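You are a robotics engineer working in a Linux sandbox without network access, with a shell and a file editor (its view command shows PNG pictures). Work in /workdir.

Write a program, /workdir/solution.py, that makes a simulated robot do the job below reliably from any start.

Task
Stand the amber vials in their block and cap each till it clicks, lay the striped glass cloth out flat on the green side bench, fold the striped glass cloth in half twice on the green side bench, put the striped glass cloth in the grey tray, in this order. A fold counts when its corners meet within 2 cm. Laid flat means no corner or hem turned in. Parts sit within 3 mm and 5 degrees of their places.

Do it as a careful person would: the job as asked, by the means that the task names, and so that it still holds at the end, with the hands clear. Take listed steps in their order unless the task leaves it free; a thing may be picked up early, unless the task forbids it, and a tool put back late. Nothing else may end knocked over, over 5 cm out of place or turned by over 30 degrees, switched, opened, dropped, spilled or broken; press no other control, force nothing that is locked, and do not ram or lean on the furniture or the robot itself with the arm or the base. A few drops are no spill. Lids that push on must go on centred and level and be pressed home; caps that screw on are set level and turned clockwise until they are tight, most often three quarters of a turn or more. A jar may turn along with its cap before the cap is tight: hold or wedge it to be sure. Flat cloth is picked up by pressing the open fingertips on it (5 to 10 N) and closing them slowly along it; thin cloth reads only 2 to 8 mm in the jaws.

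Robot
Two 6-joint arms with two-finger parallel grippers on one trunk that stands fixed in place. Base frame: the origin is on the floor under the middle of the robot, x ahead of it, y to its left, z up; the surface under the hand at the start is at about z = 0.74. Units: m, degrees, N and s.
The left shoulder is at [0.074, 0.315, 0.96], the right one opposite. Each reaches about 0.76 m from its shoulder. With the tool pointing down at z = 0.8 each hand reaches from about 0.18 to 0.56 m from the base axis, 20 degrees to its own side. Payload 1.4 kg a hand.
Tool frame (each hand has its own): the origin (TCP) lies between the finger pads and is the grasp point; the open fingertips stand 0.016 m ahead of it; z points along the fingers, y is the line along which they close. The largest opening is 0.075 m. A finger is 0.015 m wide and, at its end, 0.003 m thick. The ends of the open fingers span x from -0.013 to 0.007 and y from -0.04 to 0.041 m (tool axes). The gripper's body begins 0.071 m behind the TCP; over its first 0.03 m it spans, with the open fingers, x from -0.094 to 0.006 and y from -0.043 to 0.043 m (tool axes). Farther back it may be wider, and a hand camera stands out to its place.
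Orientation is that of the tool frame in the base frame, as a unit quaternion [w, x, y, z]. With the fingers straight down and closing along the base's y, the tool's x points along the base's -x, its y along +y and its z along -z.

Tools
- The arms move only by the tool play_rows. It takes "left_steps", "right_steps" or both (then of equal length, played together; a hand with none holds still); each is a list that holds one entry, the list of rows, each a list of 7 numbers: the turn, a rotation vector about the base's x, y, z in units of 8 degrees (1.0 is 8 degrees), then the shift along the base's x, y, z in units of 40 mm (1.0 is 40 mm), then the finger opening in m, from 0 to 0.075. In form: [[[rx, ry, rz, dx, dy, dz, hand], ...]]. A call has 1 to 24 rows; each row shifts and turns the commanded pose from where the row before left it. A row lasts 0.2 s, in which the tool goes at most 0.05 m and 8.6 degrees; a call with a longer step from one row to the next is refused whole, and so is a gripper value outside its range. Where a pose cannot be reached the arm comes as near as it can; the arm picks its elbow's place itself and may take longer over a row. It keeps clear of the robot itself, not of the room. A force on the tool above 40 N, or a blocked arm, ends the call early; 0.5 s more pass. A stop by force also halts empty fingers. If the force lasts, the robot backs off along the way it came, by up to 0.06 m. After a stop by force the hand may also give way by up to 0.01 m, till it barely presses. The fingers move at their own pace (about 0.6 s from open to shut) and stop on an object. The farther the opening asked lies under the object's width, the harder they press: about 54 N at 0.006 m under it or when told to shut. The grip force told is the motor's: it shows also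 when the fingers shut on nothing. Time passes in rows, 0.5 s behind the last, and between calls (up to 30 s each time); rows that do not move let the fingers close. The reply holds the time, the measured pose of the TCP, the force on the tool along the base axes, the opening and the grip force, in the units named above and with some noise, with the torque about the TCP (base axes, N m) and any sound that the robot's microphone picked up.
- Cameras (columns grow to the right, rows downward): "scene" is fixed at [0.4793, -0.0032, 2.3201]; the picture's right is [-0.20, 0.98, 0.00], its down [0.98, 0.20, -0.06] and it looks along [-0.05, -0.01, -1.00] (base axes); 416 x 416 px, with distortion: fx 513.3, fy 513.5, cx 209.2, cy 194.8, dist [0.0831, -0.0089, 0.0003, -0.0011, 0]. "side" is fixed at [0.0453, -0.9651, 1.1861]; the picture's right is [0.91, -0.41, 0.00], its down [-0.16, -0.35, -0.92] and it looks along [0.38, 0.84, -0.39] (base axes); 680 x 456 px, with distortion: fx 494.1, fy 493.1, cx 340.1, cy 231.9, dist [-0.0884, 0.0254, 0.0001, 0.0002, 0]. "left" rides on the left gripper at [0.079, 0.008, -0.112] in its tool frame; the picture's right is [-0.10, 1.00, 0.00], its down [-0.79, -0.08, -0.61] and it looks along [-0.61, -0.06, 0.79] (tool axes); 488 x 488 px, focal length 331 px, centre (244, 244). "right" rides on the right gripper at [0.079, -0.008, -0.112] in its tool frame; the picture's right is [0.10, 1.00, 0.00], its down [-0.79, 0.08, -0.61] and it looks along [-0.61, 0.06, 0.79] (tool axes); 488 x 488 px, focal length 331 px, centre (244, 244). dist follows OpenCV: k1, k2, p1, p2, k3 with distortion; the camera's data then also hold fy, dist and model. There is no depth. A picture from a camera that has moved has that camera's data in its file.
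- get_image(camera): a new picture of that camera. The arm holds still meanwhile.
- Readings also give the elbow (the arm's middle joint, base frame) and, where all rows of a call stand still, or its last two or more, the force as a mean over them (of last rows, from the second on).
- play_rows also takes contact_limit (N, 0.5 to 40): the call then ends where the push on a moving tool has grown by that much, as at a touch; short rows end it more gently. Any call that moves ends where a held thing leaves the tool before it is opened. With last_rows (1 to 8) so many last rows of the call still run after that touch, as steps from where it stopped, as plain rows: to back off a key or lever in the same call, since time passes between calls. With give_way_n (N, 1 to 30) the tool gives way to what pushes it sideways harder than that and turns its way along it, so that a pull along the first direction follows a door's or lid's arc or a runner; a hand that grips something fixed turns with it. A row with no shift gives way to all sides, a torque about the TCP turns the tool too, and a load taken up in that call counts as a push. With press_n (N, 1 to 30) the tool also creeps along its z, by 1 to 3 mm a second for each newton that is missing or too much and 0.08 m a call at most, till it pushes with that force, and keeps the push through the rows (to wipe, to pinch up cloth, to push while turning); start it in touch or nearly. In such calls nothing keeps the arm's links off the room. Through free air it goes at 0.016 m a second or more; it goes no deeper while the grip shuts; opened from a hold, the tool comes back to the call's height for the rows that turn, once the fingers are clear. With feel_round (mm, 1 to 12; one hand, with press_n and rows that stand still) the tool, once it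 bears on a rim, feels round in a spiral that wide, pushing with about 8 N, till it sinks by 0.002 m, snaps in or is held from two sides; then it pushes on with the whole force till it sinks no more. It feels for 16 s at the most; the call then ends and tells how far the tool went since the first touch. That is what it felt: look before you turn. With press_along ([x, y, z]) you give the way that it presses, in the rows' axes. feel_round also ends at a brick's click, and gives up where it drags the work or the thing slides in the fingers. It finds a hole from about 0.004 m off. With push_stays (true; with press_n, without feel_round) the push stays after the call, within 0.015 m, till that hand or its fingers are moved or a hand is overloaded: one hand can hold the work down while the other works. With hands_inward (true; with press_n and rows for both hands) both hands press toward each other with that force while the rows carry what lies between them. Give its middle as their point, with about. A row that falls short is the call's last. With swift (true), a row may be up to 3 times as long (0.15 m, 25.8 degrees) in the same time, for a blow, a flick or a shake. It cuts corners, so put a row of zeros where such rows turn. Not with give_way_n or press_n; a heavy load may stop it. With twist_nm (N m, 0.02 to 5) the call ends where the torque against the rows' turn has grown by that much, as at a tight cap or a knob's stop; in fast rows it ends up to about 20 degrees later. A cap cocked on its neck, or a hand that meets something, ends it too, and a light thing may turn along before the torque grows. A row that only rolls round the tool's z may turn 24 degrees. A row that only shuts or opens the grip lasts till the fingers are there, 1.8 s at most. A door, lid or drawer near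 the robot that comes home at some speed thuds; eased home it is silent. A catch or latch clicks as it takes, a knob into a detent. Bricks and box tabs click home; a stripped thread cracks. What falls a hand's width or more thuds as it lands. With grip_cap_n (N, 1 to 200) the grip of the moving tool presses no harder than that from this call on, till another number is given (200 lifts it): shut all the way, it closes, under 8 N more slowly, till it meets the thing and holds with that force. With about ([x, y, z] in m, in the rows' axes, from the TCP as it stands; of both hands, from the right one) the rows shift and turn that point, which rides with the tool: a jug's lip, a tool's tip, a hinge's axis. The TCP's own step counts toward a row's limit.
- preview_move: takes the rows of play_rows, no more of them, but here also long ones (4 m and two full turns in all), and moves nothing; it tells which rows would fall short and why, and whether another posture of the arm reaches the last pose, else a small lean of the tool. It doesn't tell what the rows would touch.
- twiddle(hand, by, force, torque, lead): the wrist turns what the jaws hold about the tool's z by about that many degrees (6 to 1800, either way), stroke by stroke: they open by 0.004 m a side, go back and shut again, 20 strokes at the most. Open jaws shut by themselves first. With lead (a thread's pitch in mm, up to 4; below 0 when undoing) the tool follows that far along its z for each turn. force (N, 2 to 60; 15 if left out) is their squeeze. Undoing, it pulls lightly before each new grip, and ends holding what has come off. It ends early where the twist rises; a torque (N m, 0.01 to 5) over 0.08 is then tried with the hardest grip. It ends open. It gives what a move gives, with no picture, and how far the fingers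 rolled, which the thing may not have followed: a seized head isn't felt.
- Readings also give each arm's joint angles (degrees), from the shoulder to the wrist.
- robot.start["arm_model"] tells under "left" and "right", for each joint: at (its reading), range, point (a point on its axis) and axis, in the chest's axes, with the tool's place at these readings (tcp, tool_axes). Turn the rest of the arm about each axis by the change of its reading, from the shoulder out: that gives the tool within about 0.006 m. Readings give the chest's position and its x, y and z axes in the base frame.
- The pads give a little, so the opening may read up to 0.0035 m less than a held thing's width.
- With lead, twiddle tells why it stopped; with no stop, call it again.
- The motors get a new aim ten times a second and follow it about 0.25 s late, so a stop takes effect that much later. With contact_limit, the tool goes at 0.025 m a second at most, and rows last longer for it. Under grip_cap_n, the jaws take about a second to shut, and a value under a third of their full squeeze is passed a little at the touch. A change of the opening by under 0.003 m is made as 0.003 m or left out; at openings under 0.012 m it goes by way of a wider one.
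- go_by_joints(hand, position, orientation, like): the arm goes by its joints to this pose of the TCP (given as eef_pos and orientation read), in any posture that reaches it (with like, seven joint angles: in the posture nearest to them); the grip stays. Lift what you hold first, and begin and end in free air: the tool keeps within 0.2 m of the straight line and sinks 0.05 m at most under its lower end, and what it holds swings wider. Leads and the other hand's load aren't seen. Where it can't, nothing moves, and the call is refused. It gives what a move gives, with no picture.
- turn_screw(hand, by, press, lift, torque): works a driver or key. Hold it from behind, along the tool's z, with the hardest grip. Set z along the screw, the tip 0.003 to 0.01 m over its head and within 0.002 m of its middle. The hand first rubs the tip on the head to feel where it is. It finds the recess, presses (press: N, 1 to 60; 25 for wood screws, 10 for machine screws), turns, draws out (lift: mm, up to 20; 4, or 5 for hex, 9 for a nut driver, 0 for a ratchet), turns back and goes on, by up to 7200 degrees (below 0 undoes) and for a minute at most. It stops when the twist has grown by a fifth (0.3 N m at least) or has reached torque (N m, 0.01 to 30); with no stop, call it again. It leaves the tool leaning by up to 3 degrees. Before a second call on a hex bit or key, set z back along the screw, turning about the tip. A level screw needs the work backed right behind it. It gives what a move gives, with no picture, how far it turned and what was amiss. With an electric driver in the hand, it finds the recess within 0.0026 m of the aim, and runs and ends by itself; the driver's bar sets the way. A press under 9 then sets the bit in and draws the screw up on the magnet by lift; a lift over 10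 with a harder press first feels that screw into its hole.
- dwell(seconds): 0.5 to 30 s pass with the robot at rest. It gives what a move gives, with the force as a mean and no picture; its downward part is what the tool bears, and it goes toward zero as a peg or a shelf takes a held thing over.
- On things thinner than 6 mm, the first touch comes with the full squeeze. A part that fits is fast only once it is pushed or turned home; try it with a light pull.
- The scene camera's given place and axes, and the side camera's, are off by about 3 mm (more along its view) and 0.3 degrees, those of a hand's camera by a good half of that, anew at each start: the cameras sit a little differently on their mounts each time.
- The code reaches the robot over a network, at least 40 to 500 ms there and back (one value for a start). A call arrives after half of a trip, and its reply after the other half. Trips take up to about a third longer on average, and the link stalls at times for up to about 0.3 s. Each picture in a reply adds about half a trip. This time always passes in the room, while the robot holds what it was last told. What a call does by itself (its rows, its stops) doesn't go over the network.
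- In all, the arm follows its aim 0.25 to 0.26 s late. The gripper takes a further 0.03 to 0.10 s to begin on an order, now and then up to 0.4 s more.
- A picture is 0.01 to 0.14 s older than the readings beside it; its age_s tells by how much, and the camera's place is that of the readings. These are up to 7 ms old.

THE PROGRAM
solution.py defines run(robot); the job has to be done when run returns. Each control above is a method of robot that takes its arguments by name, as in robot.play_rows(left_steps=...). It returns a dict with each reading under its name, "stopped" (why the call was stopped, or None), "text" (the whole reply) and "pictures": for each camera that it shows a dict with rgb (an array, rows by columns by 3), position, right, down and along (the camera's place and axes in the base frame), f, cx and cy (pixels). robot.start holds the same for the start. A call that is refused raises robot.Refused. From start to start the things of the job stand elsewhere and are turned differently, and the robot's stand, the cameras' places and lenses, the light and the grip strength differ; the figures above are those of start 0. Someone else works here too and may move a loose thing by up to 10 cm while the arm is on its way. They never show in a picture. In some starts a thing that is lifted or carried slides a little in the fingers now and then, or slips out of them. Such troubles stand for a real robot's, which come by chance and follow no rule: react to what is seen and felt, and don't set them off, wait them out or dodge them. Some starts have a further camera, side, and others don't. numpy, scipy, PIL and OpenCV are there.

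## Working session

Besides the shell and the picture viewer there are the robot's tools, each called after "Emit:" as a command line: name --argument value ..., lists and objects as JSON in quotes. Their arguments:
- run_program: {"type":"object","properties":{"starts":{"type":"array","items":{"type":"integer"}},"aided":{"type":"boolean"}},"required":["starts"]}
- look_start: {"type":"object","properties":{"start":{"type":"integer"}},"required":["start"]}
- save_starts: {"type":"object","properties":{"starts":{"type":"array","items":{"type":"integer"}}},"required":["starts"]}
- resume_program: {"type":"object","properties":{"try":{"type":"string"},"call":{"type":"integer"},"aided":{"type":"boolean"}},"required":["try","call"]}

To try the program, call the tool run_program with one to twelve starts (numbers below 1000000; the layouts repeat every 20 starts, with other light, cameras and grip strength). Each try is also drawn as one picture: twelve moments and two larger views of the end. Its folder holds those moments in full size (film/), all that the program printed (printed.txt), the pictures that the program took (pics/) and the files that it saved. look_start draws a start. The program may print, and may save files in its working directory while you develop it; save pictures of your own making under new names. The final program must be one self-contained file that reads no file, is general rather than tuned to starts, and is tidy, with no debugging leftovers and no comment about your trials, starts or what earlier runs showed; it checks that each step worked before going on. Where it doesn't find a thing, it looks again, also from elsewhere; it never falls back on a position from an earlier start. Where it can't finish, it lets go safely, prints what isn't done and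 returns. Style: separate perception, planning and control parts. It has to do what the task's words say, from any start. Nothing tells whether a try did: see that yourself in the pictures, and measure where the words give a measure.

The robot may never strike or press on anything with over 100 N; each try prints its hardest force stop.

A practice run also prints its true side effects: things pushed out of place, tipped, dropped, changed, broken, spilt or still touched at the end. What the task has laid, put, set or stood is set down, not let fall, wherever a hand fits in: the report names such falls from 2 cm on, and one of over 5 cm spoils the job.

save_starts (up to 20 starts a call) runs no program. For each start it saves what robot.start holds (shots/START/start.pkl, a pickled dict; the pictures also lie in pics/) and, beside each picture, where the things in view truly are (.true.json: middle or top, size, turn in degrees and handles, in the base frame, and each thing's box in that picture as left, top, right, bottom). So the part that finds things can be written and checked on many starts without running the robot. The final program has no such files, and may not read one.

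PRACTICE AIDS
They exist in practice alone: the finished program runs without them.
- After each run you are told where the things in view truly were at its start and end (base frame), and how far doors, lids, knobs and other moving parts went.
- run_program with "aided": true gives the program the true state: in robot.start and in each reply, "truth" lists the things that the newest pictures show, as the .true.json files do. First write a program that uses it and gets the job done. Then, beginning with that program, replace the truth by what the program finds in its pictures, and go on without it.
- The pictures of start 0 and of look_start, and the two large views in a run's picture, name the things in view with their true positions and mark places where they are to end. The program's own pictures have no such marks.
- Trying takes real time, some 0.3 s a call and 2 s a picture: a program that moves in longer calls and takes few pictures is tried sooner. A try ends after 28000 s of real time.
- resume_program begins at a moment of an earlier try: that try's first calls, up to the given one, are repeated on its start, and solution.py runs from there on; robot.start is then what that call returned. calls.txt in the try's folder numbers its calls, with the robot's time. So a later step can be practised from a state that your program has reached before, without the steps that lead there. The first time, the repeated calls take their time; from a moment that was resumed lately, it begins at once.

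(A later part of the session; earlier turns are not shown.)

Emit:
run_program --starts '[556,557,558,559,560,561,562,563,564,565,566,567]' --aided true

```text
start 556: the program ran to its end; ended at 1107 s after 725 calls; force stops 0; side effects: none; picture: runs/038_start556/film.png
truly, at the start (base frame, m): amber vial middle [0.381, 0.581, 0.766], turned 13.0 degrees; amber vial middle [0.554, 0.512, 0.766], turned 167.0 degrees; amber vial middle [0.365, 0.385, 0.766], turned 48.0 degrees; amber vial middle [0.319, 0.278, 0.766], turned 15.0 degrees; white snap cap middle [0.306, 0.455, 0.746], turned 66.0 degrees; white snap cap middle [0.335, 0.53, 0.746], turned -110.0 degrees; white snap cap middle [0.601, 0.393, 0.746], turned 14.0 degrees; white snap cap middle [0.386, 0.285, 0.746], turned 176.0 degrees; striped glass cloth middle [0.521, 0.083, 0.763], its own corners [[0.627, 0.048, 0.741], [0.546, -0.036, 0.741], [0.489, 0.108, 0.79], [0.51, 0.217, 0.743]], 24% lying open; green side bench top [0.542, 0.11, 0.74], turned -90.0 degrees; grey tray top [0.527, -0.203, 0.744], turned -96.0 degrees; long vial block middle [0.442, 0.48, 0.751], turned -90.0 degrees; grey tray middle [0.527, -0.203, 0.755], turned -96.0 degrees
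truly, at the end (base frame, m): amber vial middle [0.61, 0.436, 0.772], turned -78.0 degrees; amber vial middle [0.652, 0.437, 0.772], turned 54.0 degrees; amber vial middle [0.568, 0.436, 0.772], turned -16.0 degrees; amber vial middle [0.525, 0.435, 0.772], turned -71.0 degrees; white snap cap middle [0.525, 0.435, 0.795], turned -56.0 degrees; white snap cap middle [0.61, 0.436, 0.795], turned 121.0 degrees; white snap cap middle [0.652, 0.437, 0.795], turned -84.0 degrees; white snap cap middle [0.568, 0.436, 0.795], turned 90.0 degrees; striped glass cloth middle [0.49, -0.24, 0.758], its own corners [[0.485, -0.072, 0.741], [0.504, -0.066, 0.741], [0.6, -0.32, 0.764], [0.577, -0.318, 0.767]], 24% lying open; green side bench top [0.542, 0.11, 0.74], turned -90.0 degrees; grey tray top [0.443, -0.448, 0.744], turned -90.0 degrees; long vial block middle [0.588, 0.436, 0.751], turned -179.0 degrees; grey tray middle [0.443, -0.448, 0.755], turned -90.0 degrees
A step did not work: the fingers did not catch the cloth
A step did not work: the hands were stopped: right hand out of reach, approached as far as the arm can
A step did not work: the cloth is out of reach
A step did not work: the cloth is out of reach
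A step did not work: the cloth is out of reach
A step did not work: the trailing corner was not caught
A step did not work: the hands were stopped: left hand out of reach, approached as far as the arm can

start 557: the program ran to its end; ended at 1112 s after 692 calls; force stops 0; side effects: none; picture: runs/038_start557/film.png
truly, at the start (base frame, m): amber vial middle [0.442, 0.232, 0.766], turned 166.0 degrees; amber vial middle [0.332, 0.514, 0.766], turned 164.0 degrees; amber vial middle [0.476, 0.625, 0.766], turned -20.0 degrees; amber vial middle [0.374, 0.278, 0.766], turned 138.0 degrees; white snap cap middle [0.373, 0.423, 0.746], turned 157.0 degrees; white snap cap middle [0.363, 0.624, 0.746], turned 18.0 degrees; white snap cap middle [0.316, 0.339, 0.746], turned 55.0 degrees; white snap cap middle [0.468, 0.344, 0.746], turned -90.0 degrees; striped glass cloth middle [0.472, 0.045, 0.759], its own corners [[0.585, 0.055, 0.741], [0.549, -0.054, 0.741], [0.417, 0.082, 0.742], [0.386, 0.166, 0.742]], 28% lying open; green side bench top [0.542, 0.11, 0.74], turned -90.0 degrees; grey tray top [0.529, -0.265, 0.744], turned -108.0 degrees; long vial block middle [0.442, 0.48, 0.751], turned -90.0 degrees; grey tray middle [0.529, -0.265, 0.755], turned -108.0 degrees
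truly, at the end (base frame, m): amber vial middle [0.611, 0.435, 0.772], turned 127.0 degrees; amber vial middle [0.57, 0.434, 0.772], turned 77.0 degrees; amber vial middle [0.653, 0.437, 0.772], turned -147.0 degrees; amber vial middle [0.528, 0.435, 0.772], turned 52.0 degrees; white snap cap middle [0.57, 0.434, 0.795], turned 57.0 degrees; white snap cap middle [0.653, 0.437, 0.795], turned -77.0 degrees; white snap cap middle [0.528, 0.435, 0.795], turned -43.0 degrees; white snap cap middle [0.611, 0.435, 0.795], turned 175.0 degrees; striped glass cloth middle [0.342, 0.014, 0.745], its own corners [[0.259, -0.274, 0.751], [0.479, -0.074, 0.743], [0.316, 0.305, 0.749], [0.428, 0.101, 0.749]], 46% lying open; green side bench top [0.542, 0.11, 0.74], turned -90.0 degrees; grey tray top [0.451, -0.448, 0.744], turned -90.0 degrees; long vial block middle [0.59, 0.435, 0.751], turned -179.0 degrees; grey tray middle [0.451, -0.448, 0.755], turned -90.0 degrees
A step did not work: the cap could not be lined up
A step did not work: the hands were stopped: stopped in row 3 (left hand): the held thing left the tool; the commanded pose is now the measured one

start 558: the program ran to its end; ended at 1308 s after 766 calls; force stops 1, the hardest at 40 N; side effects: none; picture: runs/038_start558/film.png
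truly, at the start (base frame, m): amber vial middle [0.415, 0.571, 0.766], turned -3.0 degrees; amber vial middle [0.334, 0.459, 0.766], turned 7.0 degrees; amber vial middle [0.418, 0.4, 0.766], turned 104.0 degrees; amber vial middle [0.485, 0.53, 0.766], turned -175.0 degrees; white snap cap middle [0.326, 0.281, 0.746], turned -18.0 degrees; white snap cap middle [0.351, 0.355, 0.746], turned 41.0 degrees; white snap cap middle [0.385, 0.458, 0.746], turned -88.0 degrees; white snap cap middle [0.616, 0.37, 0.746], turned 100.0 degrees; striped glass cloth middle [0.52, 0.01, 0.762], its own corners [[0.621, 0.027, 0.741], [0.6, -0.076, 0.746], [0.477, 0.024, 0.754], [0.429, 0.136, 0.745]], 27% lying open; green side bench top [0.592, 0.01, 0.74], turned -90.0 degrees; grey tray top [0.558, -0.298, 0.744], turned -90.0 degrees; long vial block middle [0.492, 0.38, 0.751], turned -90.0 degrees
truly, at the end (base frame, m): amber vial middle [0.61, 0.43, 0.772], turned -131.0 degrees; amber vial middle [0.527, 0.429, 0.772], turned -114.0 degrees; amber vial middle [0.568, 0.43, 0.772], turned 39.0 degrees; amber vial middle [0.652, 0.43, 0.772], turned 106.0 degrees; white snap cap middle [0.527, 0.429, 0.795], turned -103.0 degrees; white snap cap middle [0.568, 0.43, 0.795], turned -59.0 degrees; white snap cap middle [0.61, 0.43, 0.795], turned 156.0 degrees; white snap cap middle [0.652, 0.43, 0.795], turned 4.0 degrees; striped glass cloth middle [0.49, 0.017, 0.742], its own corners [[0.655, -0.21, 0.741], [0.329, -0.212, 0.741], [0.336, 0.257, 0.743], [0.657, 0.246, 0.745]], 95% lying open; green side bench top [0.592, 0.01, 0.74], turned -90.0 degrees; grey tray top [0.464, -0.455, 0.744], turned -90.0 degrees; long vial block middle [0.589, 0.43, 0.751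], turned -179.0 degrees; grey tray middle [0.464, -0.455, 0.755], turned -90.0 degrees
A step did not work: the cloth is out of reach
A step did not work: the cloth is out of reach
A step did not work: the trailing corner was not caught

start 559: the program ran to its end; ended at 1354 s after 959 calls; force stops 1, the hardest at 40 N; side effects: none; picture: runs/038_start559/film.png
truly, at the start (base frame, m): amber vial middle [0.632, 0.423, 0.766], turned 143.0 degrees; amber vial middle [0.579, 0.15, 0.766], turned 159.0 degrees; amber vial middle [0.501, 0.142, 0.766], turned 86.0 degrees; amber vial middle [0.463, 0.19, 0.766], turned 121.0 degrees; white snap cap middle [0.339, 0.314, 0.746], turned 53.0 degrees; white snap cap middle [0.631, 0.298, 0.746], turned -12.0 degrees; white snap cap middle [0.351, 0.622, 0.746], turned 97.0 degrees; white snap cap middle [0.541, 0.504, 0.746], turned -93.0 degrees; striped glass cloth middle [0.44, 0.0, 0.762], its own corners [[0.555, 0.022, 0.741], [0.534, -0.083, 0.741], [0.411, -0.009, 0.793], [0.326, 0.11, 0.741]], 27% lying open; green side bench top [0.542, 0.01, 0.74], turned -90.0 degrees; grey tray top [0.558, -0.405, 0.744], turned -81.0 degrees; long vial block middle [0.442, 0.38, 0.751], turned -90.0 degrees
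truly, at the end (base frame, m): amber vial middle [0.446, 0.446, 0.772], turned 166.0 degrees; amber vial middle [0.445, 0.404, 0.772], turned 174.0 degrees; amber vial middle [0.444, 0.361, 0.772], turned 105.0 degrees; amber vial middle [0.443, 0.32, 0.772], turned 145.0 degrees; white snap cap middle [0.443, 0.32, 0.795], turned 50.0 degrees; white snap cap middle [0.446, 0.446, 0.795], turned -52.0 degrees; white snap cap middle [0.444, 0.361, 0.795], turned 48.0 degrees; white snap cap middle [0.445, 0.404, 0.795], turned -117.0 degrees; striped glass cloth middle [0.562, -0.39, 0.748], its own corners [[0.674, -0.444, 0.757], [0.695, -0.432, 0.749], [0.697, -0.431, 0.747], [0.699, -0.431, 0.745]], 27% lying open; green side bench top [0.542, 0.01, 0.74], turned -90.0 degrees; grey tray top [0.555, -0.403, 0.744], turned -80.0 degrees; long vial block middle [0.444, 0.383, 0.751], turned -91.0 degrees; grey tray middle [0.555, -0.403, 0.755], turned -80.0 degrees
A step did not work: the vial did not go in
A step did not work: the cap has moved
A step did not work: the cap has moved
A step did not work: the cap has moved
A step did not work: the cap did not go in
A step did not work: the hands were stopped: stopped in row 4 (left hand): the held thing left the tool; the commanded pose is now the measured one
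A step did not work: the hands were stopped: stopped in row 4 (right hand): the held thing left the tool; the commanded pose is now the measured one
A step did not work: the fingers did not catch the cloth
All is done.

start 560: the program ran to its end; ended at 1134 s after 771 calls; force stops 3, the hardest at 40 N; side effects: none; picture: runs/038_start560/film.png
truly, at the start (base frame, m): amber vial middle [0.515, 0.42, 0.766], turned 52.0 degrees; amber vial middle [0.289, 0.198, 0.766], turned 8.0 degrees; amber vial middle [0.665, 0.475, 0.766], turned -99.0 degrees; amber vial middle [0.597, 0.507, 0.766], turned 42.0 degrees; white snap cap middle [0.367, 0.4, 0.746], turned 42.0 degrees; white snap cap middle [0.497, 0.167, 0.746], turned -69.0 degrees; white snap cap middle [0.316, 0.267, 0.746], turned 51.0 degrees; white snap cap middle [0.392, 0.197, 0.746], turned -103.0 degrees; striped glass cloth middle [0.489, -0.044, 0.763], its own corners [[0.587, -0.025, 0.741], [0.57, -0.131, 0.741], [0.483, -0.042, 0.785], [0.416, 0.075, 0.742]], 23% lying open; green side bench top [0.542, 0.01, 0.74], turned -90.0 degrees; grey tray top [0.472, -0.409, 0.744], turned -94.0 degrees; long vial block middle [0.442, 0.38, 0.751], turned -90.0 degrees
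truly, at the end (base frame, m): amber vial middle [0.568, 0.427, 0.772], turned -12.0 degrees; amber vial middle [0.527, 0.426, 0.772], turned -56.0 degrees; amber vial middle [0.653, 0.428, 0.772], turned -164.0 degrees; amber vial middle [0.61, 0.427, 0.772], turned -29.0 degrees; white snap cap middle [0.568, 0.427, 0.795], turned -65.0 degrees; white snap cap middle [0.653, 0.428, 0.795], turned -140.0 degrees; white snap cap middle [0.527, 0.426, 0.795], turned -30.0 degrees; white snap cap middle [0.61, 0.427, 0.795], turned -174.0 degrees; striped glass cloth middle [0.484, 0.007, 0.742], its own corners [[0.406, -0.214, 0.741], [0.656, -0.211, 0.752], [0.629, 0.253, 0.745], [0.307, 0.222, 0.754]], 93% lying open; green side bench top [0.542, 0.01, 0.74], turned -90.0 degrees; grey tray top [0.439, -0.449, 0.744], turned -89.0 degrees; long vial block middle [0.59, 0.427, 0.751], turned -179.0 degrees; grey tray middle [0.439, -0.449, 0.755], turned -89.0 degrees
A step did not work: the vial is not where it was
A step did not work: the vial is not where it was
A step did not work: the fingers did not catch the cloth
A step did not work: the fingers did not catch the cloth
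A step did not work: the fingers did not catch the cloth
A step did not work: the hands were stopped: right hand out of reach, approached as far as the arm can
A step did not work: the cloth is out of reach

start 561: the program ran to its end; ended at 1104 s after 785 calls; force stops 0; side effects: none; picture: runs/038_start561/film.png
truly, at the start (base frame, m): amber vial middle [0.39, 0.589, 0.766], turned -47.0 degrees; amber vial middle [0.596, 0.54, 0.766], turned -127.0 degrees; amber vial middle [0.554, 0.588, 0.766], turned 1.0 degrees; amber vial middle [0.515, 0.471, 0.766], turned -142.0 degrees; white snap cap middle [0.446, 0.196, 0.746], turned 1.0 degrees; white snap cap middle [0.294, 0.512, 0.746], turned -32.0 degrees; white snap cap middle [0.317, 0.378, 0.746], turned 79.0 degrees; white snap cap middle [0.262, 0.36, 0.746], turned 68.0 degrees; striped glass cloth middle [0.484, 0.062, 0.76], its own corners [[0.588, 0.021, 0.741], [0.509, -0.054, 0.762], [0.453, 0.102, 0.785], [0.49, 0.187, 0.741]], 23% lying open; green side bench top [0.542, 0.01, 0.74], turned -90.0 degrees; grey tray top [0.496, -0.39, 0.744], turned -80.0 degrees; long vial block middle [0.442, 0.38, 0.751], turned -90.0 degrees
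truly, at the end (base frame, m): amber vial middle [0.527, 0.425, 0.772], turned -177.0 degrees; amber vial middle [0.653, 0.426, 0.772], turned 139.0 degrees; amber vial middle [0.611, 0.426, 0.772], turned -79.0 degrees; amber vial middle [0.569, 0.425, 0.772], turned 98.0 degrees; white snap cap middle [0.653, 0.426, 0.795], turned -178.0 degrees; white snap cap middle [0.611, 0.426, 0.795], turned -165.0 degrees; white snap cap middle [0.569, 0.425, 0.795], turned -28.0 degrees; white snap cap middle [0.527, 0.425, 0.795], turned -38.0 degrees; striped glass cloth middle [0.358, -0.019, 0.743], its own corners [[0.295, 0.271, 0.747], [0.522, 0.062, 0.741], [0.301, -0.31, 0.742], [0.48, -0.092, 0.741]], 55% lying open; green side bench top [0.542, 0.01, 0.74], turned -90.0 degrees; grey tray top [0.446, -0.454, 0.744], turned -90.0 degrees; long vial block middle [0.59, 0.425, 0.751], turned -179.0 degrees; grey tray middle [0.446, -0.454, 0.755], turned -90.0 degrees
A step did not work: the vial has moved
A step did not work: the hands were stopped: stopped in row 4 (left hand): the held thing left the tool; the commanded pose is now the measured one

start 562: the program ran to its end; ended at 782 s after 563 calls; force stops 0; side effects: none; picture: runs/038_start562/film.png
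truly, at the start (base frame, m): amber vial middle [0.512, 0.531, 0.766], turned -118.0 degrees; amber vial middle [0.303, 0.291, 0.766], turned -128.0 degrees; amber vial middle [0.478, 0.473, 0.766], turned 55.0 degrees; amber vial middle [0.538, 0.198, 0.766], turned 138.0 degrees; white snap cap middle [0.268, 0.493, 0.746], turned -164.0 degrees; white snap cap middle [0.308, 0.362, 0.746], turned 178.0 degrees; white snap cap middle [0.442, 0.258, 0.746], turned 18.0 degrees; white snap cap middle [0.512, 0.348, 0.746], turned 155.0 degrees; striped glass cloth middle [0.437, -0.021, 0.76], its own corners [[0.548, -0.038, 0.741], [0.484, -0.122, 0.741], [0.432, -0.01, 0.783], [0.366, 0.124, 0.741]], 26% lying open; green side bench top [0.492, 0.01, 0.74], turned -90.0 degrees; grey tray top [0.461, -0.309, 0.744], turned -107.0 degrees; long vial block middle [0.392, 0.38, 0.751], turned -90.0 degrees; grey tray middle [0.461, -0.309, 0.755], turned -107.0 degrees
truly, at the end (base frame, m): amber vial middle [0.4, 0.449, 0.772], turned -154.0 degrees; amber vial middle [0.399, 0.324, 0.772], turned -128.0 degrees; amber vial middle [0.399, 0.366, 0.772], turned 72.0 degrees; amber vial middle [0.4, 0.408, 0.772], turned 151.0 degrees; white snap cap middle [0.399, 0.366, 0.795], turned 152.0 degrees; white snap cap middle [0.399, 0.324, 0.795], turned 172.0 degrees; white snap cap middle [0.4, 0.408, 0.795], turned 12.0 degrees; white snap cap middle [0.4, 0.449, 0.795], turned -171.0 degrees; striped glass cloth middle [0.449, -0.303, 0.748], its own corners [[0.546, -0.402, 0.756], [0.541, -0.39, 0.759], [0.54, -0.412, 0.745], [0.537, -0.414, 0.753]], 26% lying open; green side bench top [0.492, 0.01, 0.74], turned -90.0 degrees; grey tray top [0.454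, -0.311, 0.744], turned -106.0 degrees; long vial block middle [0.399, 0.387, 0.751], turned -91.0 degrees; grey tray middle [0.454, -0.311, 0.755], turned -106.0 degrees
All is done.

start 563: the program ran to its end; ended at 1405 s after 996 calls; force stops 2, the hardest at 40 N; side effects: none; picture: runs/038_start563/film.png
truly, at the start (base frame, m): amber vial middle [0.589, 0.37, 0.766], turned -1.0 degrees; amber vial middle [0.299, 0.215, 0.766], turned -170.0 degrees; amber vial middle [0.594, 0.02, 0.766], turned -37.0 degrees; amber vial middle [0.457, 0.054, 0.766], turned -140.0 degrees; white snap cap middle [0.333, 0.09, 0.746], turned -95.0 degrees; white snap cap middle [0.347, 0.157, 0.746], turned 167.0 degrees; white snap cap middle [0.52, 0.288, 0.746], turned -81.0 degrees; white snap cap middle [0.371, 0.25, 0.746], turned 100.0 degrees; striped glass cloth middle [0.508, -0.197, 0.761], its own corners [[0.609, -0.224, 0.741], [0.53, -0.302, 0.758], [0.479, -0.16, 0.791], [0.506, -0.051, 0.746]], 24% lying open; grey tray top [0.476, -0.535, 0.744], turned -71.0 degrees; long vial block middle [0.442, 0.18, 0.751], turned -90.0 degrees; grey tray middle [0.476, -0.535, 0.755], turned -71.0 degrees
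truly, at the end (base frame, m): amber vial middle [0.564, 0.423, 0.772], turned 75.0 degrees; amber vial middle [0.648, 0.422, 0.772], turned -60.0 degrees; amber vial middle [0.521, 0.422, 0.772], turned 120.0 degrees; amber vial middle [0.605, 0.422, 0.772], turned -9.0 degrees; white snap cap middle [0.564, 0.423, 0.795], turned 33.0 degrees; white snap cap middle [0.605, 0.422, 0.795], turned -87.0 degrees; white snap cap middle [0.521, 0.422, 0.795], turned 10.0 degrees; white snap cap middle [0.648, 0.422, 0.795], turned -161.0 degrees; striped glass cloth middle [0.455, 0.008, 0.742], its own corners [[0.3, -0.238, 0.748], [0.622, -0.212, 0.75], [0.613, 0.25, 0.741], [0.289, 0.232, 0.751]], 96% lying open; green side bench top [0.542, -0.19, 0.74], turned -90.0 degrees; grey tray top [0.442, -0.452, 0.744], turned 88.0 degrees; long vial block middle [0.584, 0.423, 0.751], turned 0.0 degrees; grey tray middle [0.442, -0.452, 0.755], turned 88.0 degrees
A step did not work: the fingers did not catch the cloth
A step did not work: the fingers did not catch the cloth
A step did not work: the cloth was not found
A step did not work: the cloth was not found
A step did not work: the cloth was not found
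A step did not work: the cloth was not found
A step did not work: the cloth was not found
A step did not work: the cloth was not found
A step did not work: the cloth was not found
A step did not work: the cloth was not found
A step did not work: the cloth was not found
A step did not work: the hands were stopped: stopped in row 8 (right hand): the force on the tool passed its limit at 40 N (the readings are from after the stop); the commanded pose is now the measured one

start 564: the program ran to its end; ended at 931 s after 642 calls; force stops 0; side effects: none; picture: runs/038_start564/film.png
truly, at the start (base frame, m): amber vial middle [0.343, 0.385, 0.766], turned -177.0 degrees; amber vial middle [0.585, 0.19, 0.766], turned 149.0 degrees; amber vial middle [0.355, 0.505, 0.766], turned -74.0 degrees; amber vial middle [0.368, 0.283, 0.766], turned 83.0 degrees; white snap cap middle [0.422, 0.194, 0.746], turned -39.0 degrees; white snap cap middle [0.353, 0.214, 0.746], turned 129.0 degrees; white snap cap middle [0.435, 0.528, 0.746], turned 178.0 degrees; white snap cap middle [0.635, 0.428, 0.746], turned -114.0 degrees; striped glass cloth middle [0.466, 0.012, 0.761], its own corners [[0.581, -0.015, 0.741], [0.501, -0.1, 0.746], [0.477, 0.011, 0.805], [0.438, 0.166, 0.745]], 25% lying open; green side bench top [0.542, -0.04, 0.74], turned -90.0 degrees; grey tray top [0.43, -0.48, 0.744], turned -91.0 degrees; long vial block middle [0.442, 0.33, 0.751], turned -90.0 degrees
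truly, at the end (base frame, m): amber vial middle [0.447, 0.274, 0.772], turned 166.0 degrees; amber vial middle [0.447, 0.4, 0.772], turned 156.0 degrees; amber vial middle [0.447, 0.358, 0.772], turned -65.0 degrees; amber vial middle [0.447, 0.316, 0.772], turned 124.0 degrees; white snap cap middle [0.447, 0.316, 0.795], turned 37.0 degrees; white snap cap middle [0.447, 0.274, 0.795], turned 145.0 degrees; white snap cap middle [0.447, 0.358, 0.795], turned 146.0 degrees; white snap cap middle [0.447, 0.4, 0.795], turned -129.0 degrees; striped glass cloth middle [0.419, -0.475, 0.748], its own corners [[0.54, -0.544, 0.745], [0.539, -0.547, 0.746], [0.535, -0.546, 0.756], [0.522, -0.55, 0.763]], 26% lying open; green side bench top [0.542, -0.04, 0.74], turned -90.0 degrees; grey tray top [0.421, -0.474, 0.744], turned -90.0 degrees; grey tray middle [0.421, -0.474, 0.755], turned -90.0 degrees; long vial block middle [0.447, 0.337, 0.751], turned -90.0 degrees
A step did not work: the cap has moved
A step did not work: the fingers did not catch the cloth
A step did not work: the fingers did not catch the cloth
All is done.

start 565: the program ran to its end; ended at 1201 s after 702 calls; force stops 0; side effects: none; picture: runs/038_start565/film.png
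truly, at the start (base frame, m): amber vial middle [0.258, 0.205, 0.766], turned -9.0 degrees; amber vial middle [0.273, 0.491, 0.766], turned -31.0 degrees; amber vial middle [0.413, 0.296, 0.766], turned -133.0 degrees; amber vial middle [0.57, 0.171, 0.766], turned 60.0 degrees; white snap cap middle [0.489, 0.101, 0.746], turned 49.0 degrees; white snap cap middle [0.411, 0.352, 0.746], turned 86.0 degrees; white snap cap middle [0.316, 0.122, 0.746], turned 114.0 degrees; white snap cap middle [0.25, 0.27, 0.746], turned -152.0 degrees; striped glass cloth middle [0.382, -0.09, 0.762], its own corners [[0.491, -0.076, 0.741], [0.468, -0.182, 0.741], [0.373, -0.079, 0.777], [0.285, 0.022, 0.741]], 28% lying open; grey tray top [0.391, -0.409, 0.744], turned -105.0 degrees; long vial block middle [0.342, 0.28, 0.751], turned -90.0 degrees; grey tray middle [0.391, -0.409, 0.755], turned -105.0 degrees
truly, at the end (base frame, m): amber vial middle [0.647, 0.426, 0.772], turned 105.0 degrees; amber vial middle [0.605, 0.426, 0.772], turned 57.0 degrees; amber vial middle [0.563, 0.426, 0.772], turned -3.0 degrees; amber vial middle [0.522, 0.425, 0.772], turned 157.0 degrees; white snap cap middle [0.522, 0.425, 0.795], turned 164.0 degrees; white snap cap middle [0.563, 0.426, 0.795], turned 167.0 degrees; white snap cap middle [0.605, 0.426, 0.795], turned -131.0 degrees; white snap cap middle [0.647, 0.426, 0.795], turned 15.0 degrees; striped glass cloth middle [0.406, 0.022, 0.743], its own corners [[0.577, -0.207, 0.742], [0.332, -0.207, 0.746], [0.329, 0.252, 0.757], [0.531, 0.252, 0.752]], 82% lying open; green side bench top [0.442, -0.09, 0.74], turned -90.0 degrees; grey tray top [0.436, -0.45, 0.744], turned -91.0 degrees; long vial block middle [0.585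, 0.426, 0.751], turned 1.0 degrees; grey tray middle [0.436, -0.45, 0.755], turned -91.0 degrees
A step did not work: the fingers did not catch the cloth
A step did not work: the fingers did not catch the cloth
A step did not work: the fingers did not catch the cloth

start 566: the program ran to its end; ended at 1260 s after 818 calls; force stops 1, the hardest at 40 N; side effects: none; picture: runs/038_start566/film.png
truly, at the start (base frame, m): amber vial middle [0.404, 0.37, 0.766], turned 63.0 degrees; amber vial middle [0.602, 0.161, 0.766], turned -163.0 degrees; amber vial middle [0.351, 0.264, 0.766], turned -37.0 degrees; amber vial middle [0.685, 0.243, 0.766], turned 32.0 degrees; white snap cap middle [0.484, 0.112, 0.746], turned 130.0 degrees; white snap cap middle [0.652, 0.122, 0.746], turned -30.0 degrees; white snap cap middle [0.602, 0.332, 0.746], turned 6.0 degrees; white snap cap middle [0.401, 0.43, 0.746], turned -67.0 degrees; striped glass cloth middle [0.552, -0.146, 0.759], its own corners [[0.655, -0.107, 0.741], [0.653, -0.216, 0.741], [0.506, -0.116, 0.757], [0.436, -0.028, 0.742]], 26% lying open; green side bench top [0.592, -0.09, 0.74], turned -90.0 degrees; grey tray top [0.511, -0.412, 0.744], turned -64.0 degrees; long vial block middle [0.492, 0.28, 0.751], turned -90.0 degrees; grey tray middle [0.511, -0.412, 0.755], turned -64.0 degrees
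truly, at the end (base frame, m): amber vial middle [0.609, 0.424, 0.772], turned -180.0 degrees; amber vial middle [0.566, 0.425, 0.772], turned -20.0 degrees; amber vial middle [0.65, 0.423, 0.772], turned 59.0 degrees; amber vial middle [0.525, 0.427, 0.772], turned 166.0 degrees; white snap cap middle [0.609, 0.424, 0.795], turned -118.0 degrees; white snap cap middle [0.525, 0.427, 0.795], turned 116.0 degrees; white snap cap middle [0.566, 0.425, 0.795], turned 91.0 degrees; white snap cap middle [0.65, 0.423, 0.795], turned 4.0 degrees; striped glass cloth middle [0.486, 0.033, 0.742], its own corners [[0.648, -0.208, 0.751], [0.329, -0.194, 0.741], [0.333, 0.277, 0.741], [0.657, 0.257, 0.741]], 95% lying open; green side bench top [0.592, -0.09, 0.74], turned -90.0 degrees; grey tray top [0.475, -0.454, 0.744], turned -89.0 degrees; long vial block middle [0.588, 0.424, 0.751], turned -2.0 degrees; grey tray middle [0.475, -0.454, 0.755], turned -89.0 degrees
A step did not work: the fingers did not get round the cap
A step did not work: the cap is not where it was
A step did not work: the fingers did not catch the cloth
A step did not work: the cloth is out of reach
A step did not work: the cloth is out of reach
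A step did not work: the cloth is out of reach
A step did not work: the trailing corner was not caught

start 567: the program ran to its end; ended at 1237 s after 764 calls; force stops 1, the hardest at 40 N; side effects: none; picture: runs/038_start567/film.png
truly, at the start (base frame, m): amber vial middle [0.541, 0.066, 0.766], turned -22.0 degrees; amber vial middle [0.47, 0.073, 0.766], turned -141.0 degrees; amber vial middle [0.579, 0.162, 0.766], turned -103.0 degrees; amber vial middle [0.532, 0.317, 0.766], turned 67.0 degrees; white snap cap middle [0.303, 0.295, 0.746], turned -77.0 degrees; white snap cap middle [0.304, 0.354, 0.746], turned 104.0 degrees; white snap cap middle [0.507, 0.418, 0.746], turned -124.0 degrees; white snap cap middle [0.314, 0.163, 0.746], turned -4.0 degrees; striped glass cloth middle [0.376, -0.227, 0.762], its own corners [[0.482, -0.216, 0.741], [0.461, -0.315, 0.747], [0.358, -0.245, 0.778], [0.328, -0.105, 0.741]], 24% lying open; green side bench top [0.492, -0.14, 0.74], turned -90.0 degrees; grey tray top [0.432, -0.514, 0.744], turned -74.0 degrees; long vial block middle [0.392, 0.23, 0.751], turned -90.0 degrees
truly, at the end (base frame, m): amber vial middle [0.567, 0.424, 0.772], turned 94.0 degrees; amber vial middle [0.652, 0.422, 0.772], turned -23.0 degrees; amber vial middle [0.525, 0.424, 0.772], turned 0.0 degrees; amber vial middle [0.609, 0.423, 0.772], turned -135.0 degrees; white snap cap middle [0.652, 0.422, 0.795], turned 13.0 degrees; white snap cap middle [0.609, 0.423, 0.795], turned -179.0 degrees; white snap cap middle [0.525, 0.424, 0.795], turned -51.0 degrees; white snap cap middle [0.567, 0.424, 0.795], turned 102.0 degrees; striped glass cloth middle [0.373, -0.196, 0.749],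 its own corners [[0.456, -0.102, 0.758], [0.444, -0.078, 0.752], [0.442, -0.07, 0.751], [0.44, -0.07, 0.749]], 27% lying open; green side bench top [0.492, -0.14, 0.74], turned -90.0 degrees; grey tray top [0.383, -0.213, 0.744], turned -1.0 degrees; grey tray middle [0.383, -0.213, 0.755], turned -1.0 degrees
```

```bash
cd /workdir; cat dev/sm.py; python3 dev/sm.py 038 2>&1 | cut -c1-1500
```

```text
import re,sys,glob,numpy as np
def C(l): return np.array(eval(re.search(r'\[\[.*\]\]',l).group(0)),float)
def dm(c): return int(max(np.linalg.norm(a-b) for a in c for b in c))
for d in sorted(glob.glob('/workdir/runs/%s_start*'%sys.argv[1])):
    if sys.argv[2:] and d[-3:] not in sys.argv[2:]: continue
    out=[];st='';L=open(d+'/note.txt',errors='ignore').read().split('\n'); T=None
    for l in L:
        if l.startswith('VIALS'): out=['vials@%s'%l.split()[-1]]
        elif l.startswith('V '): st=l.split()[1]; out.append('\n   %s%s'%(st,re.search(r"'m': (\[.*\])",l).group(1).replace(' ','')) +('' if st=='hang' else 's'+re.search(r"'side': (-?\d)",l).group(1)))
        elif l.startswith('  tail'): out.append('tail(%s)'%l.split()[-1].replace('np.float64(','').strip(')'))
        elif l.startswith('  taut'): out.append('taut'+l.split()[-1])
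        elif l.startswith('  lifted') and not st=='' : out.append('o'+'/'.join('%.1f'%(1e3*float(x)) for x in re.findall(r'0\.\d+',l)))
        elif l.startswith('TROUBLE') or l.startswith('CRASH'): out.append('['+l[:60]+']')
        elif l.startswith('IRON'): out.append('\n   '+l)
        elif l.startswith('  apex'): out.append('apex(%s)'%l.split()[-1].replace('np.float64(','').strip(')'))
        elif l.startswith('  keep'): out.append(l[2:8])
        elif l.startswith('TRIAL'): st='FOLD 1'; out.append('\n   '+l)
        elif l.startswith(('FOLD','STOW')): st=l[:6]; out.append('\n   '+l)
        elif l.startswith('T look') and '[[' in l: T=C(l); n=l.split()[3]
        elif l.startswith('Q '):
            if st[:4] in('FOLD','STOW'):
                if T is not None: out.append('#%s -> %s'%(n,dm(T) if st!='FOLD 1' else [int(np.linalg.norm(T[i]-T[j])) for i,j in((0,1),(2,3))]))
            else: out.append('#%s -> %s'%(n if T is not None else '',re.sub(r'\s+',' ',l[2:]).replace('. ',' ').replace('0.','.')))
        elif l.startswith('  mismatch'): out.append('mm'+l.split()[-1])
        elif l.startswith('   #') and 'stopped' in l: out.append('{'+re.sub(r'.*stopped.: .','',l)[:28]+'}')
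    print(d[-3:],' '.join(out))
556 {stopped in row 2 (left hand)} {stopped in row 2 (left hand)} #263 -> .24 [109 235 168 216.] [ 0 0 .44 -.05] 34 23  
   hang[0.44] {stopped in row 7 (right hand} o2.1 tail(0.87) o0.0 [TROUBLE the fingers did not catch the cloth] tail(0.93) o2.1 taut0.566 keep l apex(0.96) o2.3 taut0.426 #356 -> .97 [461 324 464 316.] [.9 .93 .85 .65] 9 11  
   edge[0.9,0.93]s1 o2.8/1.8 taut0.417 #386 -> .98 [460 327 470 322.] [.92 .94 .91 .92] 8 4 flat 
   FOLD 1 o2.1/2.3 #406 -> [3, 3] mm0.77 
   FOLD 2 o2.8 #424 -> 462 
   FOLD 2 o7.4 #441 -> 466 
   FOLD 2 o2.8 #458 -> 466 
   FOLD 2 o2.8 #475 -> 464 
   FOLD 2 o3.9 #500 -> 70 mm2.48 #526 -> 73 mm4.62 #537 -> 73 
   hang[0.0] o2.1 [TROUBLE the hands were stopped: right hand out of reach, app] #570 -> .16 [116 182 131 103.] [0 0 0 .28] 43 19  
   hang[0.78] o3.7 tail(0.0) tail(0.47) [TROUBLE the cloth is out of reach] tail(0.0) [TROUBLE the cloth is out of reach] tail(0.04) [TROUBLE the cloth is out of reach] [TROUBLE the trailing corner was not caught] #650 -> .15 [194 141 176 69.] [-.01 -.48 0 .03] 30 8  
   hang[0.03] o5.7 tail(-0.87) tail(0.0) o2.3 taut0.391 [TROUBLE the hands were stopped: left hand out of reach, appr] #722 -> .25 [323 117 296 158.] [ .9 -.08 0 .05] 32 41 
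557 {stopped in row 2 (left hand)} [TROUBLE the cap could not be lined up] #285 -> .27 [129 259 162 244.] [ 0 -.25 0 -.15] 34 44  
   hang[0.0] o1.9 tail(0.55) o1.4 taut0.533 keep l apex(0.94) o1.9 taut0.437 #352 -> .86 [440 310 472 246.] [.94 0 .87 .01] 24 7  
   edge[0.01,0.87]s-1 o5.1/1.9 taut0.450 #381 -> .84 [424 316 468 247.] [ .95 0 .49 -.11] 30 13  
   edge[0.95,0.0]s1 o2.4/1.9 taut0.423 #415 -> .98 [445 303 439 328.] [.88 0 .95 0 ] 29 2  
   edge[0.0,0.95]s-1 o1.9/2.4 taut0.437 #444 -> .95 [440 306 451 32.] [.87 0 .9 .22] 25 21  
   flip[0.0,0.9]s-1 o1.9/2.4 taut0.459 #472 -> .72 [463 245 440 204.] [.29 .53 0 .92] 24 2  
   edge[0.92,0.0]s-1 o2.4/1.9 taut0.449 #500 -> .86 [468 239 470 301.] [0 .85 0 .67] 27 4  
   edge[0.0,0.85]s1 {stopped in row 3 (left hand)} [TROUBLE the hands were stopped: stopped in row 3 (left hand)] #526 -> .76 [394 189 470 303.] [ 0 .1 -.17 .91] 28 6  
   edge[0.91,-0.17]s-1 o2.7/3.5 taut0.420 #558 -> .85 [448 242 472 309.] [ 0 .9 -.19 .49] 20 3  
   hang[0.9] o2.4 tail(-0.94) tail(0.59) o2.4 taut0.572 keep l apex(None) apex(None) #623 -> .45 [534 279 408 51.] [0 .16 0 0 ] 58 21  
   hang[0.16] o2.4 tail(0.0) tail(0.45) o2.4 taut0.573 keep l apex(None) apex(None) #691 -> .45 [535 294 413 5.] [0 0 0 .] 54 21 
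558 {stopped in row 2 (left hand)} {stopped in row 2 (left hand)} #272 -> .26 [140 240 148 229.] [ .07 -.19 -.19 -.14] 30 31  
   hang[0.07] o2.1 tail(0.86) o2.1 taut0.515 keep l apex(0.94) o2.2 taut0.418 #334 -> .93 [465 328 464 276.] [.95 .89 .63 .07] 23 7  
   edge[0.95,0.89]s1 o2.4/2.1 taut0.420 #362 -> .98 [464 325 466 327.] [.89 .94 .86 .66] 6 5  
   IRON [0.655 0.24  0.74 ] #381 -> .98 [464 325 466 329.] [.89 .92 .87 .85] 9 2 flat 
   FOLD 1 o2.2/2.0 #403 -> [7, 7] mm0.51 
   FOLD 2 o2.7 #421 -> 465 
   FOLD 2 o2.9 #438 -> 436 
   FOLD 2 o3.6 #459 -> 28 mm2.50 #490 -> 23 mm1.19 
   STOW {stopped in row 7 (right hand} o2.0 #528 -> 33 mm2.14 #558 -> 33 
   hang[0.89] o3.2 tail(0.0) tail(None) tail(0.0) [TROUBLE the cloth is out of reach] tail(0.0) [TROUBLE the cloth is out of reach] [TROUBLE the trailing corner was not caught] #635 -> .18 [175 110 209 102.] [-.44 0 0 -.2 ] 29 11  
   hang[-0.2] o5.0 tail(-0.37) tail(0.8) o2.5 taut0.442 tail(0.58) o2.4 taut0.497 tail(0.53) o2.0 taut0.559 keep l apex(0.93) o2.4 taut0.427 #765 -> .95 [462 326 454 322.] [.94 .88 .73 .46] 13 9 
559 [TROUBLE the vial did not go in] [TROUBLE the cap has moved] [TROUBLE the cap has moved] [TROUBLE the cap has moved] [TROUBLE the cap did not go in] #389 -> .26 [118 262 140 241.] [ 0 0 .36 -.29] 45 33  
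   hang[0.36] {stopped in row 7 (right hand} o2.5 tail(0.8) o1.8 taut0.563 keep l apex(0.91) o2.5 taut0.413 #461 -> .98 [468 332 468 324.] [.93 .92 .9 .85] 10 8 flat 
   FOLD 1 o2.9/2.2 #483 -> [7, 13] mm1.90 #494 -> [7, 13] 
   edge[0.0,0.0]s-1 {stopped in row 4 (left hand)} [TROUBLE the hands were stopped: stopped in row 4 (left hand)] #519 -> .47 [448 156 432 15.] [-.08 .96 .06 .69] 22 17  
   edge[0.0,0.0]s-1 o1.8/2.2 taut0.377 #550 -> .96 [466 328 458 329.] [.94 .93 .71 .73] 12 13  
   edge[0.94,0.93]s1 o2.5/1.8 taut0.412 #579 -> .95 [462 321 430 322.] [.73 .9 .79 0 ] 33 2  
   flip[0.73,0.9]s1 o2.5/1.4 taut0.424 #607 -> .86 [473 284 450 259.] [.88 .92 0 0 ] 19 1  
   edge[0.88,0.92]s1 o2.5/2.5 taut0.431 #635 -> .98 [466 328 470 328.] [.91 .93 .97 .96] 6 4 flat 
   FOLD 1 {stopped in row 7 (left hand)} o2.2/2.2 #665 -> [17, 17] mm1.47 #680 -> [17, 17] 
   edge[0.0,0.0]s-1 {stopped in row 4 (right hand} [TROUBLE the hands were stopped: stopped in row 4 (right hand] #702 -> .48 [463 161 464 141.] [.61 .93 .69 .35] 14 4  
   edge[0.0,0.0]s-1 o3.2/2.5 taut0.390 #730 -> .88 [468 300 440 29.] [ .93 .94 0 -.24] 21 11  
   edge[0.93,0.94]s1 o2.9/2.2 taut0.427 #759 -> .97 [466 331 456 318.] [.91 .9 .68 .85] 8 8  
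   IRON [ 0.602 -0.199  0.74 ] #780 -> 1.00 [466 328 464 324.] [.93 .92 .87 .84] 8 4 flat 
   FOLD 1 o2.2/2.2 #801 -> [13, 3] mm0.67 
   FOLD 2 o5.8 #825 -> 22 mm0.76 #854 -> 20 mm0.79 
   STOW {stopped in row 8 (right hand} o0.0 [TROUBLE the fingers did not catch the cloth] #895 -> 19 
   STOW o1.4 #920 -> 30 mm1.53
560 [TROUBLE the vial is not where it was] [TROUBLE the vial is not where it was] {stopped in row 2 (left hand)} {stopped in row 2 (left hand)} #326 -> .23 [108 200 168 227.] [-.07 0 .47 .33] 44 23  
   hang[0.66] o1.9 tail(0.92) o1.9 taut0.567 keep l apex(0.94) o2.2 taut0.420 #392 -> .96 [464 330 466 32.] [.91 .92 .92 .77] 11 8  
   edge[0.91,0.92]s1 o2.2/2.2 taut0.423 #421 -> .98 [460 330 472 322.] [.87 .94 .86 .92] 8 4 flat 
   FOLD 1 o2.2/2.2 #441 -> [5, 9] mm0.81 
   FOLD 2 o6.3 #468 -> 13 mm0.69 #494 -> 9 mm0.89 
   STOW {stopped in row 8 (right hand} o0.0 [TROUBLE the fingers did not catch the cloth] #531 -> 9 
   STOW {stopped in row 8 (right hand} o0.0 [TROUBLE the fingers did not catch the cloth] #559 -> 9 
   STOW {stopped in row 6 (right hand} o0.0 [TROUBLE the fingers did not catch the cloth] #583 -> 9 #603 -> 9 
   hang[0.0] {stopped in row 3 (left hand)} {stopped in row 2 (left hand)} o3.0 [TROUBLE the hands were stopped: right hand out of reach, app] #647 -> .18 [192 164 129 158.] [ .21 .25 -.38 0 ] 42 25  
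   hang[0.25] {stopped in row 8 (left hand)} o3.7 tail(0.42) [TROUBLE the cloth is out of reach] tail(-0.7) o1.5 taut0.431 tail(0.3) tail(0.3) o1.9 taut0.538 keep r apex(0.94) o2.2 taut0.434 #770 -> .92 [436 286 463 326.] [.78 0 .78 .56] 26 10 
561 [TROUBLE the vial has moved] {stopped in row 2 (left hand)} #312 -> .24 [164 148 119 246.] [0 0 0 .37] 70 3  
   hang[0.42] o1.8 tail(-0.34) tail(0.0) o1.9 taut0.522 keep l apex(0.95) o2.4 taut0.431 #389 -> .85 [469 336 462 24.] [ .88 .92 .67 -.29] 16 19  
   edge[0.88,0.92]s1 o2.4/1.9 taut0.425 #419 -> .98 [468 330 440 319.] [.93 .88 .88 0 ] 33 2  
   flip[0.93,0.88]s1 o2.2/1.9 taut0.421 #448 -> .87 [447 302 454 26.] [0 .95 .01 .26] 26 3  
   edge[0.0,0.95]s1 o1.9/2.2 taut0.404 #476 -> .92 [466 335 412 308.] [ .48 .91 .81 -.05] 13 5  
   flip[0.48,0.91]s1 o2.2/2.6 taut0.421 #504 -> .86 [474 282 466 269.] [.95 .87 .2 .32] 12 2  
   edge[0.95,0.87]s1 o2.2/8.3 taut0.420 #531 -> .99 [468 327 476 32.] [.88 .93 .88 .81] 10 5 flat 
   FOLD 1 o2.2/2.2 #552 -> [8, 8] mm0.83 
   FOLD 2 o2.2 #569 -> 473 
   FOLD 2 o9.8 #587 -> 473 
   FOLD 2 o2.2 #604 -> 473 
   FOLD 2 o2.4 #623 -> 473 
   FOLD 2 o2.6 #640 -> 474 mm29.75 #651 -> 474 
   edge[0.0,0.0]s-1 o1.9/2.6 taut0.411 #681 -> .98 [468 294 474 326.] [.92 .05 .47 .89] 31 3  
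   flip[0.89,0.47]s-1 o1.4/2.1 taut0.430 {stopped in row 4 (left hand)} [TROUBLE the hands were stopped: stopped in row 4 (left hand)] #714 -> .33 [389 105 307 181.] [ .88 0 .5 -.32] 73 28  
   hang[0.88] o2.9 tail(0.0) tail(0.0) o2.9 taut0.571 keep r apex(None) apex(None) #784 -> .55 [548 38 436 307.] [-.37 0 0 .91] 81 10 
562 {stopped in row 2 (left hand)} {stopped in row 2 (left hand)} #294 -> .25 [115 253 148 232.] [0 0 0 .22] 44 32  
   hang[0.39] {stopped in row 7 (left hand)} o2.1 tail(0.94) o1.9 taut0.539 keep l apex(0.93) o2.5 taut0.409 #366 -> .97 [467 326 468 314.] [.91 .89 .91 .44] 12 6  
   edge[0.91,0.89]s1 o2.5/2.1 taut0.424 #395 -> .99 [466 329 476 322.] [.88 .93 .93 .84] 9 4 flat 
   FOLD 1 {stopped in row 7 (left hand)} o2.1/2.1 #422 -> [8, 7] mm0.81 
   FOLD 2 o2.7 #440 -> 469 
   FOLD 2 o7.1 #467 -> 35 mm1.11 #497 -> 20 mm0.81 
   STOW o3.8 #533 -> 26 mm1.53
563 {stopped in row 2 (left hand)} {stopped in row 2 (left hand)} {stopped in row 2 (left hand)} #314 -> .25 [154 144 242 17.] [.13 0 0 .69] 63 15  
   hang[0.69] o2.3 tail(0.88) o0.0 [TROUBLE the fingers did not catch the cloth] tail(0.74) o2.1 taut0.574 keep l apex(0.92) o2.3 taut0.416 #400 -> .99 [472 332 470 326.] [.91 .94 .87 .87] 8 4 flat 
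   FOLD 1 o2.3/2.1 #421 -> [6, 10] mm0.62 
   FOLD 2 o3.6 #443 -> 18 mm0.89 #469 -> 11 mm0.75 
   STOW {stopped in row 7 (right hand} o0.0 [TROUBLE the fingers did not catch the cloth] #509 -> 11 
   STOW o1.6 #533 -> 34 mm23.56 [TROUBLE the cloth was not found] [TROUBLE the cloth was not found] [TROUBLE the cloth was not found] [TROUBLE the cloth was not found] [TROUBLE the cloth was not found] [TROUBLE the cloth was not found] [TROUBLE the cloth was not found] [TROUBLE the cloth was not found] [TROUBLE the cloth was not found] #814 -> 34 
   hang[0.0] o4.1 {stopped in row 8 (right hand} [TROUBLE the hands were stopped: stopped in row 8 (right hand] #892 -> .06 [189 27 149 78.] [0 0 0 .] 35 19  
   hang[0.0] o2.6 tail(0.96) o2.2 taut0.487 tail(0.88) o2.2 taut0.574 keep l apex(None) apex(0.88) o2.2 taut0.427 #995 -> .98 [468 327 464 321.] [.91 .9 .61 .79] 10 9 
564 {stopped in row 2 (left hand)} {stopped in row 2 (left hand)} [TROUBLE the cap has moved] #287 -> .25 [126 259 146 207.] [.45 0 .08 .15] 52 34  
   hang[0.45] o0.0 [TROUBLE the fingers did not catch the cloth] #304 -> .26 [125 268 146 226.] [.33 0 0 .17] 57 25  
   hang[0.17] o5.6 tail(0.71) o2.6 taut0.447 tail(0.42) o2.3 taut0.531 keep r apex(None) apex(None) #387 -> .51 [523 30 308 45.] [0 0 0 .94] 80 33  
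   edge[0.95,0.0]s-1 o2.0/3.6 taut0.405 #418 -> .94 [472 320 446 327.] [.91 .91 .62 .9 ] 14 14  
   edge[0.91,0.91]s1 o2.6/0.0 [TROUBLE the fingers did not catch the cloth] #439 -> .93 [446 331 466 312.] [.87 .87 .89 .89] 7 12  
   edge[0.89,0.89]s-1 o2.0/2.3 taut0.410 #469 -> .98 [468 322 466 324.] [.88 .89 .91 .9 ] 9 2 flat 
   FOLD 1 o2.3/2.3 #491 -> [8, 5] mm0.72 
   FOLD 2 o2.6 #508 -> 469 
   FOLD 2 o2.6 #527 -> 469 
   FOLD 2 o3.6 #549 -> 25 mm0.77 #578 -> 22 mm0.69 
   STOW o8.3 #614 -> 26 mm0.94
565 {stopped in row 2 (left hand)} #270 -> .28 [106 272 160 234.] [.45 0 0 .05] 56 30  
   hang[0.45] o1.8 tail(0.97) o2.1 taut0.534 keep l apex(0.95) o2.4 taut0.414 #339 -> .88 [455 334 450 277.] [.92 .96 .89 .45] 12 13  
   edge[0.92,0.96]s1 o2.4/1.8 taut0.418 #368 -> .97 [460 332 439 296.] [.88 .9 .93 0 ] 31 2  
   flip[0.88,0.9]s1 o2.4/1.8 taut0.418 #398 -> .85 [457 301 453 26.] [.64 .91 .1 .43] 20 7  
   edge[0.64,0.91]s1 o0.9/2.4 taut0.425 #428 -> .91 [446 335 461 292.] [0 .91 .96 .91] 24 22  
   edge[0.91,0.96]s-1 o2.1/0.0 [TROUBLE the fingers did not catch the cloth] #447 -> .88 [452 330 445 277.] [0 .92 .95 .8 ] 18 12  
   edge[0.8,0.95]s-1 o2.1/1.8 taut0.426 #477 -> .96 [454 332 456 316.] [.86 .88 .74 .76] 13 6  
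   FOLD 1 {stopped in row 7 (left hand)} o2.1/2.4 #504 -> [10, 24] mm2.01 #515 -> [10, 24] 
   edge[0.0,0.0]s-1 o1.8/0.0 [TROUBLE the fingers did not catch the cloth] #536 -> .49 [474 165 450 154.] [.64 .95 .87 .55] 15 8  
   edge[0.0,0.0]s-1 o2.1/1.8 taut0.374 #565 -> .97 [451 331 463 324.] [.8 .93 .92 .7 ] 12 7  
   edge[0.8,0.93]s1 o2.1/2.4 taut0.401 #594 -> .97 [464 331 461 312.] [.89 .88 .92 .7 ] 7 5  
   flip[0.89,0.88]s1 o0.0/2.4 [TROUBLE the fingers did not catch the cloth] #613 -> .94 [451 312 469 316.] [.85 .79 .97 .9 ] 12 11  
   edge[0.9,0.97]s-1 o2.4/1.8 taut0.412 #642 -> .93 [454 324 456 296.] [.59 .91 .83 .49] 30 29  
   edge[0.59,0.91]s1 o1.8/2.4 taut0.403 #671 -> .95 [446 332 463 314.] [0 .93 .86 .71] 18 3  
   flip[0.71,0.86]s-1 o2.4/1.8 taut0.430 #701 -> .81 [417 276 462 252.] [0 .31 .94 .52] 24 7 
566 [TROUBLE the fingers did not get round the cap] [TROUBLE the cap is not where it was] {stopped in row 2 (left hand)} #361 -> .27 [128 231 110 256.] [ 0 0 0 -.31] 70 7  
   hang[0.73] o2.0 tail(-0.49) tail(0.07) o2.0 taut0.573 keep l apex(0.92) o2.4 taut0.424 #437 -> .98 [474 338 468 324.] [.92 .93 .64 .47] 11 10  
   edge[0.92,0.93]s1 o2.4/2.0 taut0.426 #465 -> .99 [470 332 474 324.] [.91 .92 .92 .93] 6 3 flat 
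   FOLD 1 o2.2/2.2 #487 -> [2, 7] mm0.87 
   FOLD 2 o6.6 #511 -> 15 mm0.78 #539 -> 11 mm0.52 
   STOW {stopped in row 6 (right hand} o0.0 [TROUBLE the fingers did not catch the cloth] #580 -> 11 
   STOW o2.8 #605 -> 30 mm2.13 #634 -> 30 
   hang[0.93] o3.0 tail(0.0) tail(0.62) [TROUBLE the cloth is out of reach] tail(-0.16) [TROUBLE the cloth is out of reach] tail(0.0) [TROUBLE the cloth is out of reach] [TROUBLE the trailing corner was not caught] #715 -> .22 [166 74 247 212.] [-1.72 0 .28 -.41] 35 24  
   hang[0.44] o2.8 tail(0.0) tail(0.0) o2.2 taut0.483 tail(0.85) o2.2 taut0.562 keep r apex(0.86) o2.2 taut0.425 #817 -> .96 [474 326 466 321.] [.94 .91 .7 .77] 15 11 
567 {stopped in row 2 (left hand)} {stopped in row 2 (left hand)} #259 -> .23 [209 130 226 99.] [-.17 0 0 .34] 69 39  
   hang[0.34] o3.0 tail(-0.15) tail(None) tail(0.79) o2.6 taut0.339 tail(-0.07) tail(0.0) {stopped in row 6 (right hand} o2.2 taut0.479 tail(0.95) o2.2 taut0.481 keep l apex(0.94) o2.2 taut0.423 #428 -> .87 [462 333 462 251.] [.92 .85 .84 .01] 10 16  
   edge[0.92,0.85]s1 o2.6/1.9 taut0.423 #457 -> .98 [452 327 464 316.] [.93 0 .96 .34] 14 0  
   edge[0.34,0.96]s-1 o1.9/2.2 taut0.426 #487 -> .98 [456 325 468 311.] [.88 .56 .91 .58] 13 3  
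   IRON [ 0.306 -0.204  0.74 ] #504 -> 1.00 [461 331 470 319.] [.9 .91 .96 .7 ] 11 2  
   flip[0.9,0.91]s1 o2.2/1.9 taut0.415 #537 -> .86 [463 305 462 241.] [ 0 .93 -.21 .3 ] 23 4  
   edge[0.0,0.93]s1 o2.2/2.2 taut0.416 #565 -> .97 [463 327 467 315.] [.57 .9 .89 .94] 9 3  
   edge[0.94,0.89]s-1 o1.9/1.9 taut0.421 #593 -> .98 [465 325 463 327.] [.88 .91 .76 .89] 10 4  
   FOLD 1 {stopped in row 7 (right hand} o2.2/2.2 #624 -> [18, 4] mm0.53 
   FOLD 2 o8.1 #647 -> 471 
   FOLD 2 o3.0 #668 -> 471 
   FOLD 2 o3.3 #694 -> 22 mm1.65 #723 -> 20 mm1.29 
   STOW {stopped in row 9 (right hand} o1.5 #763 -> 36 mm2.31
```

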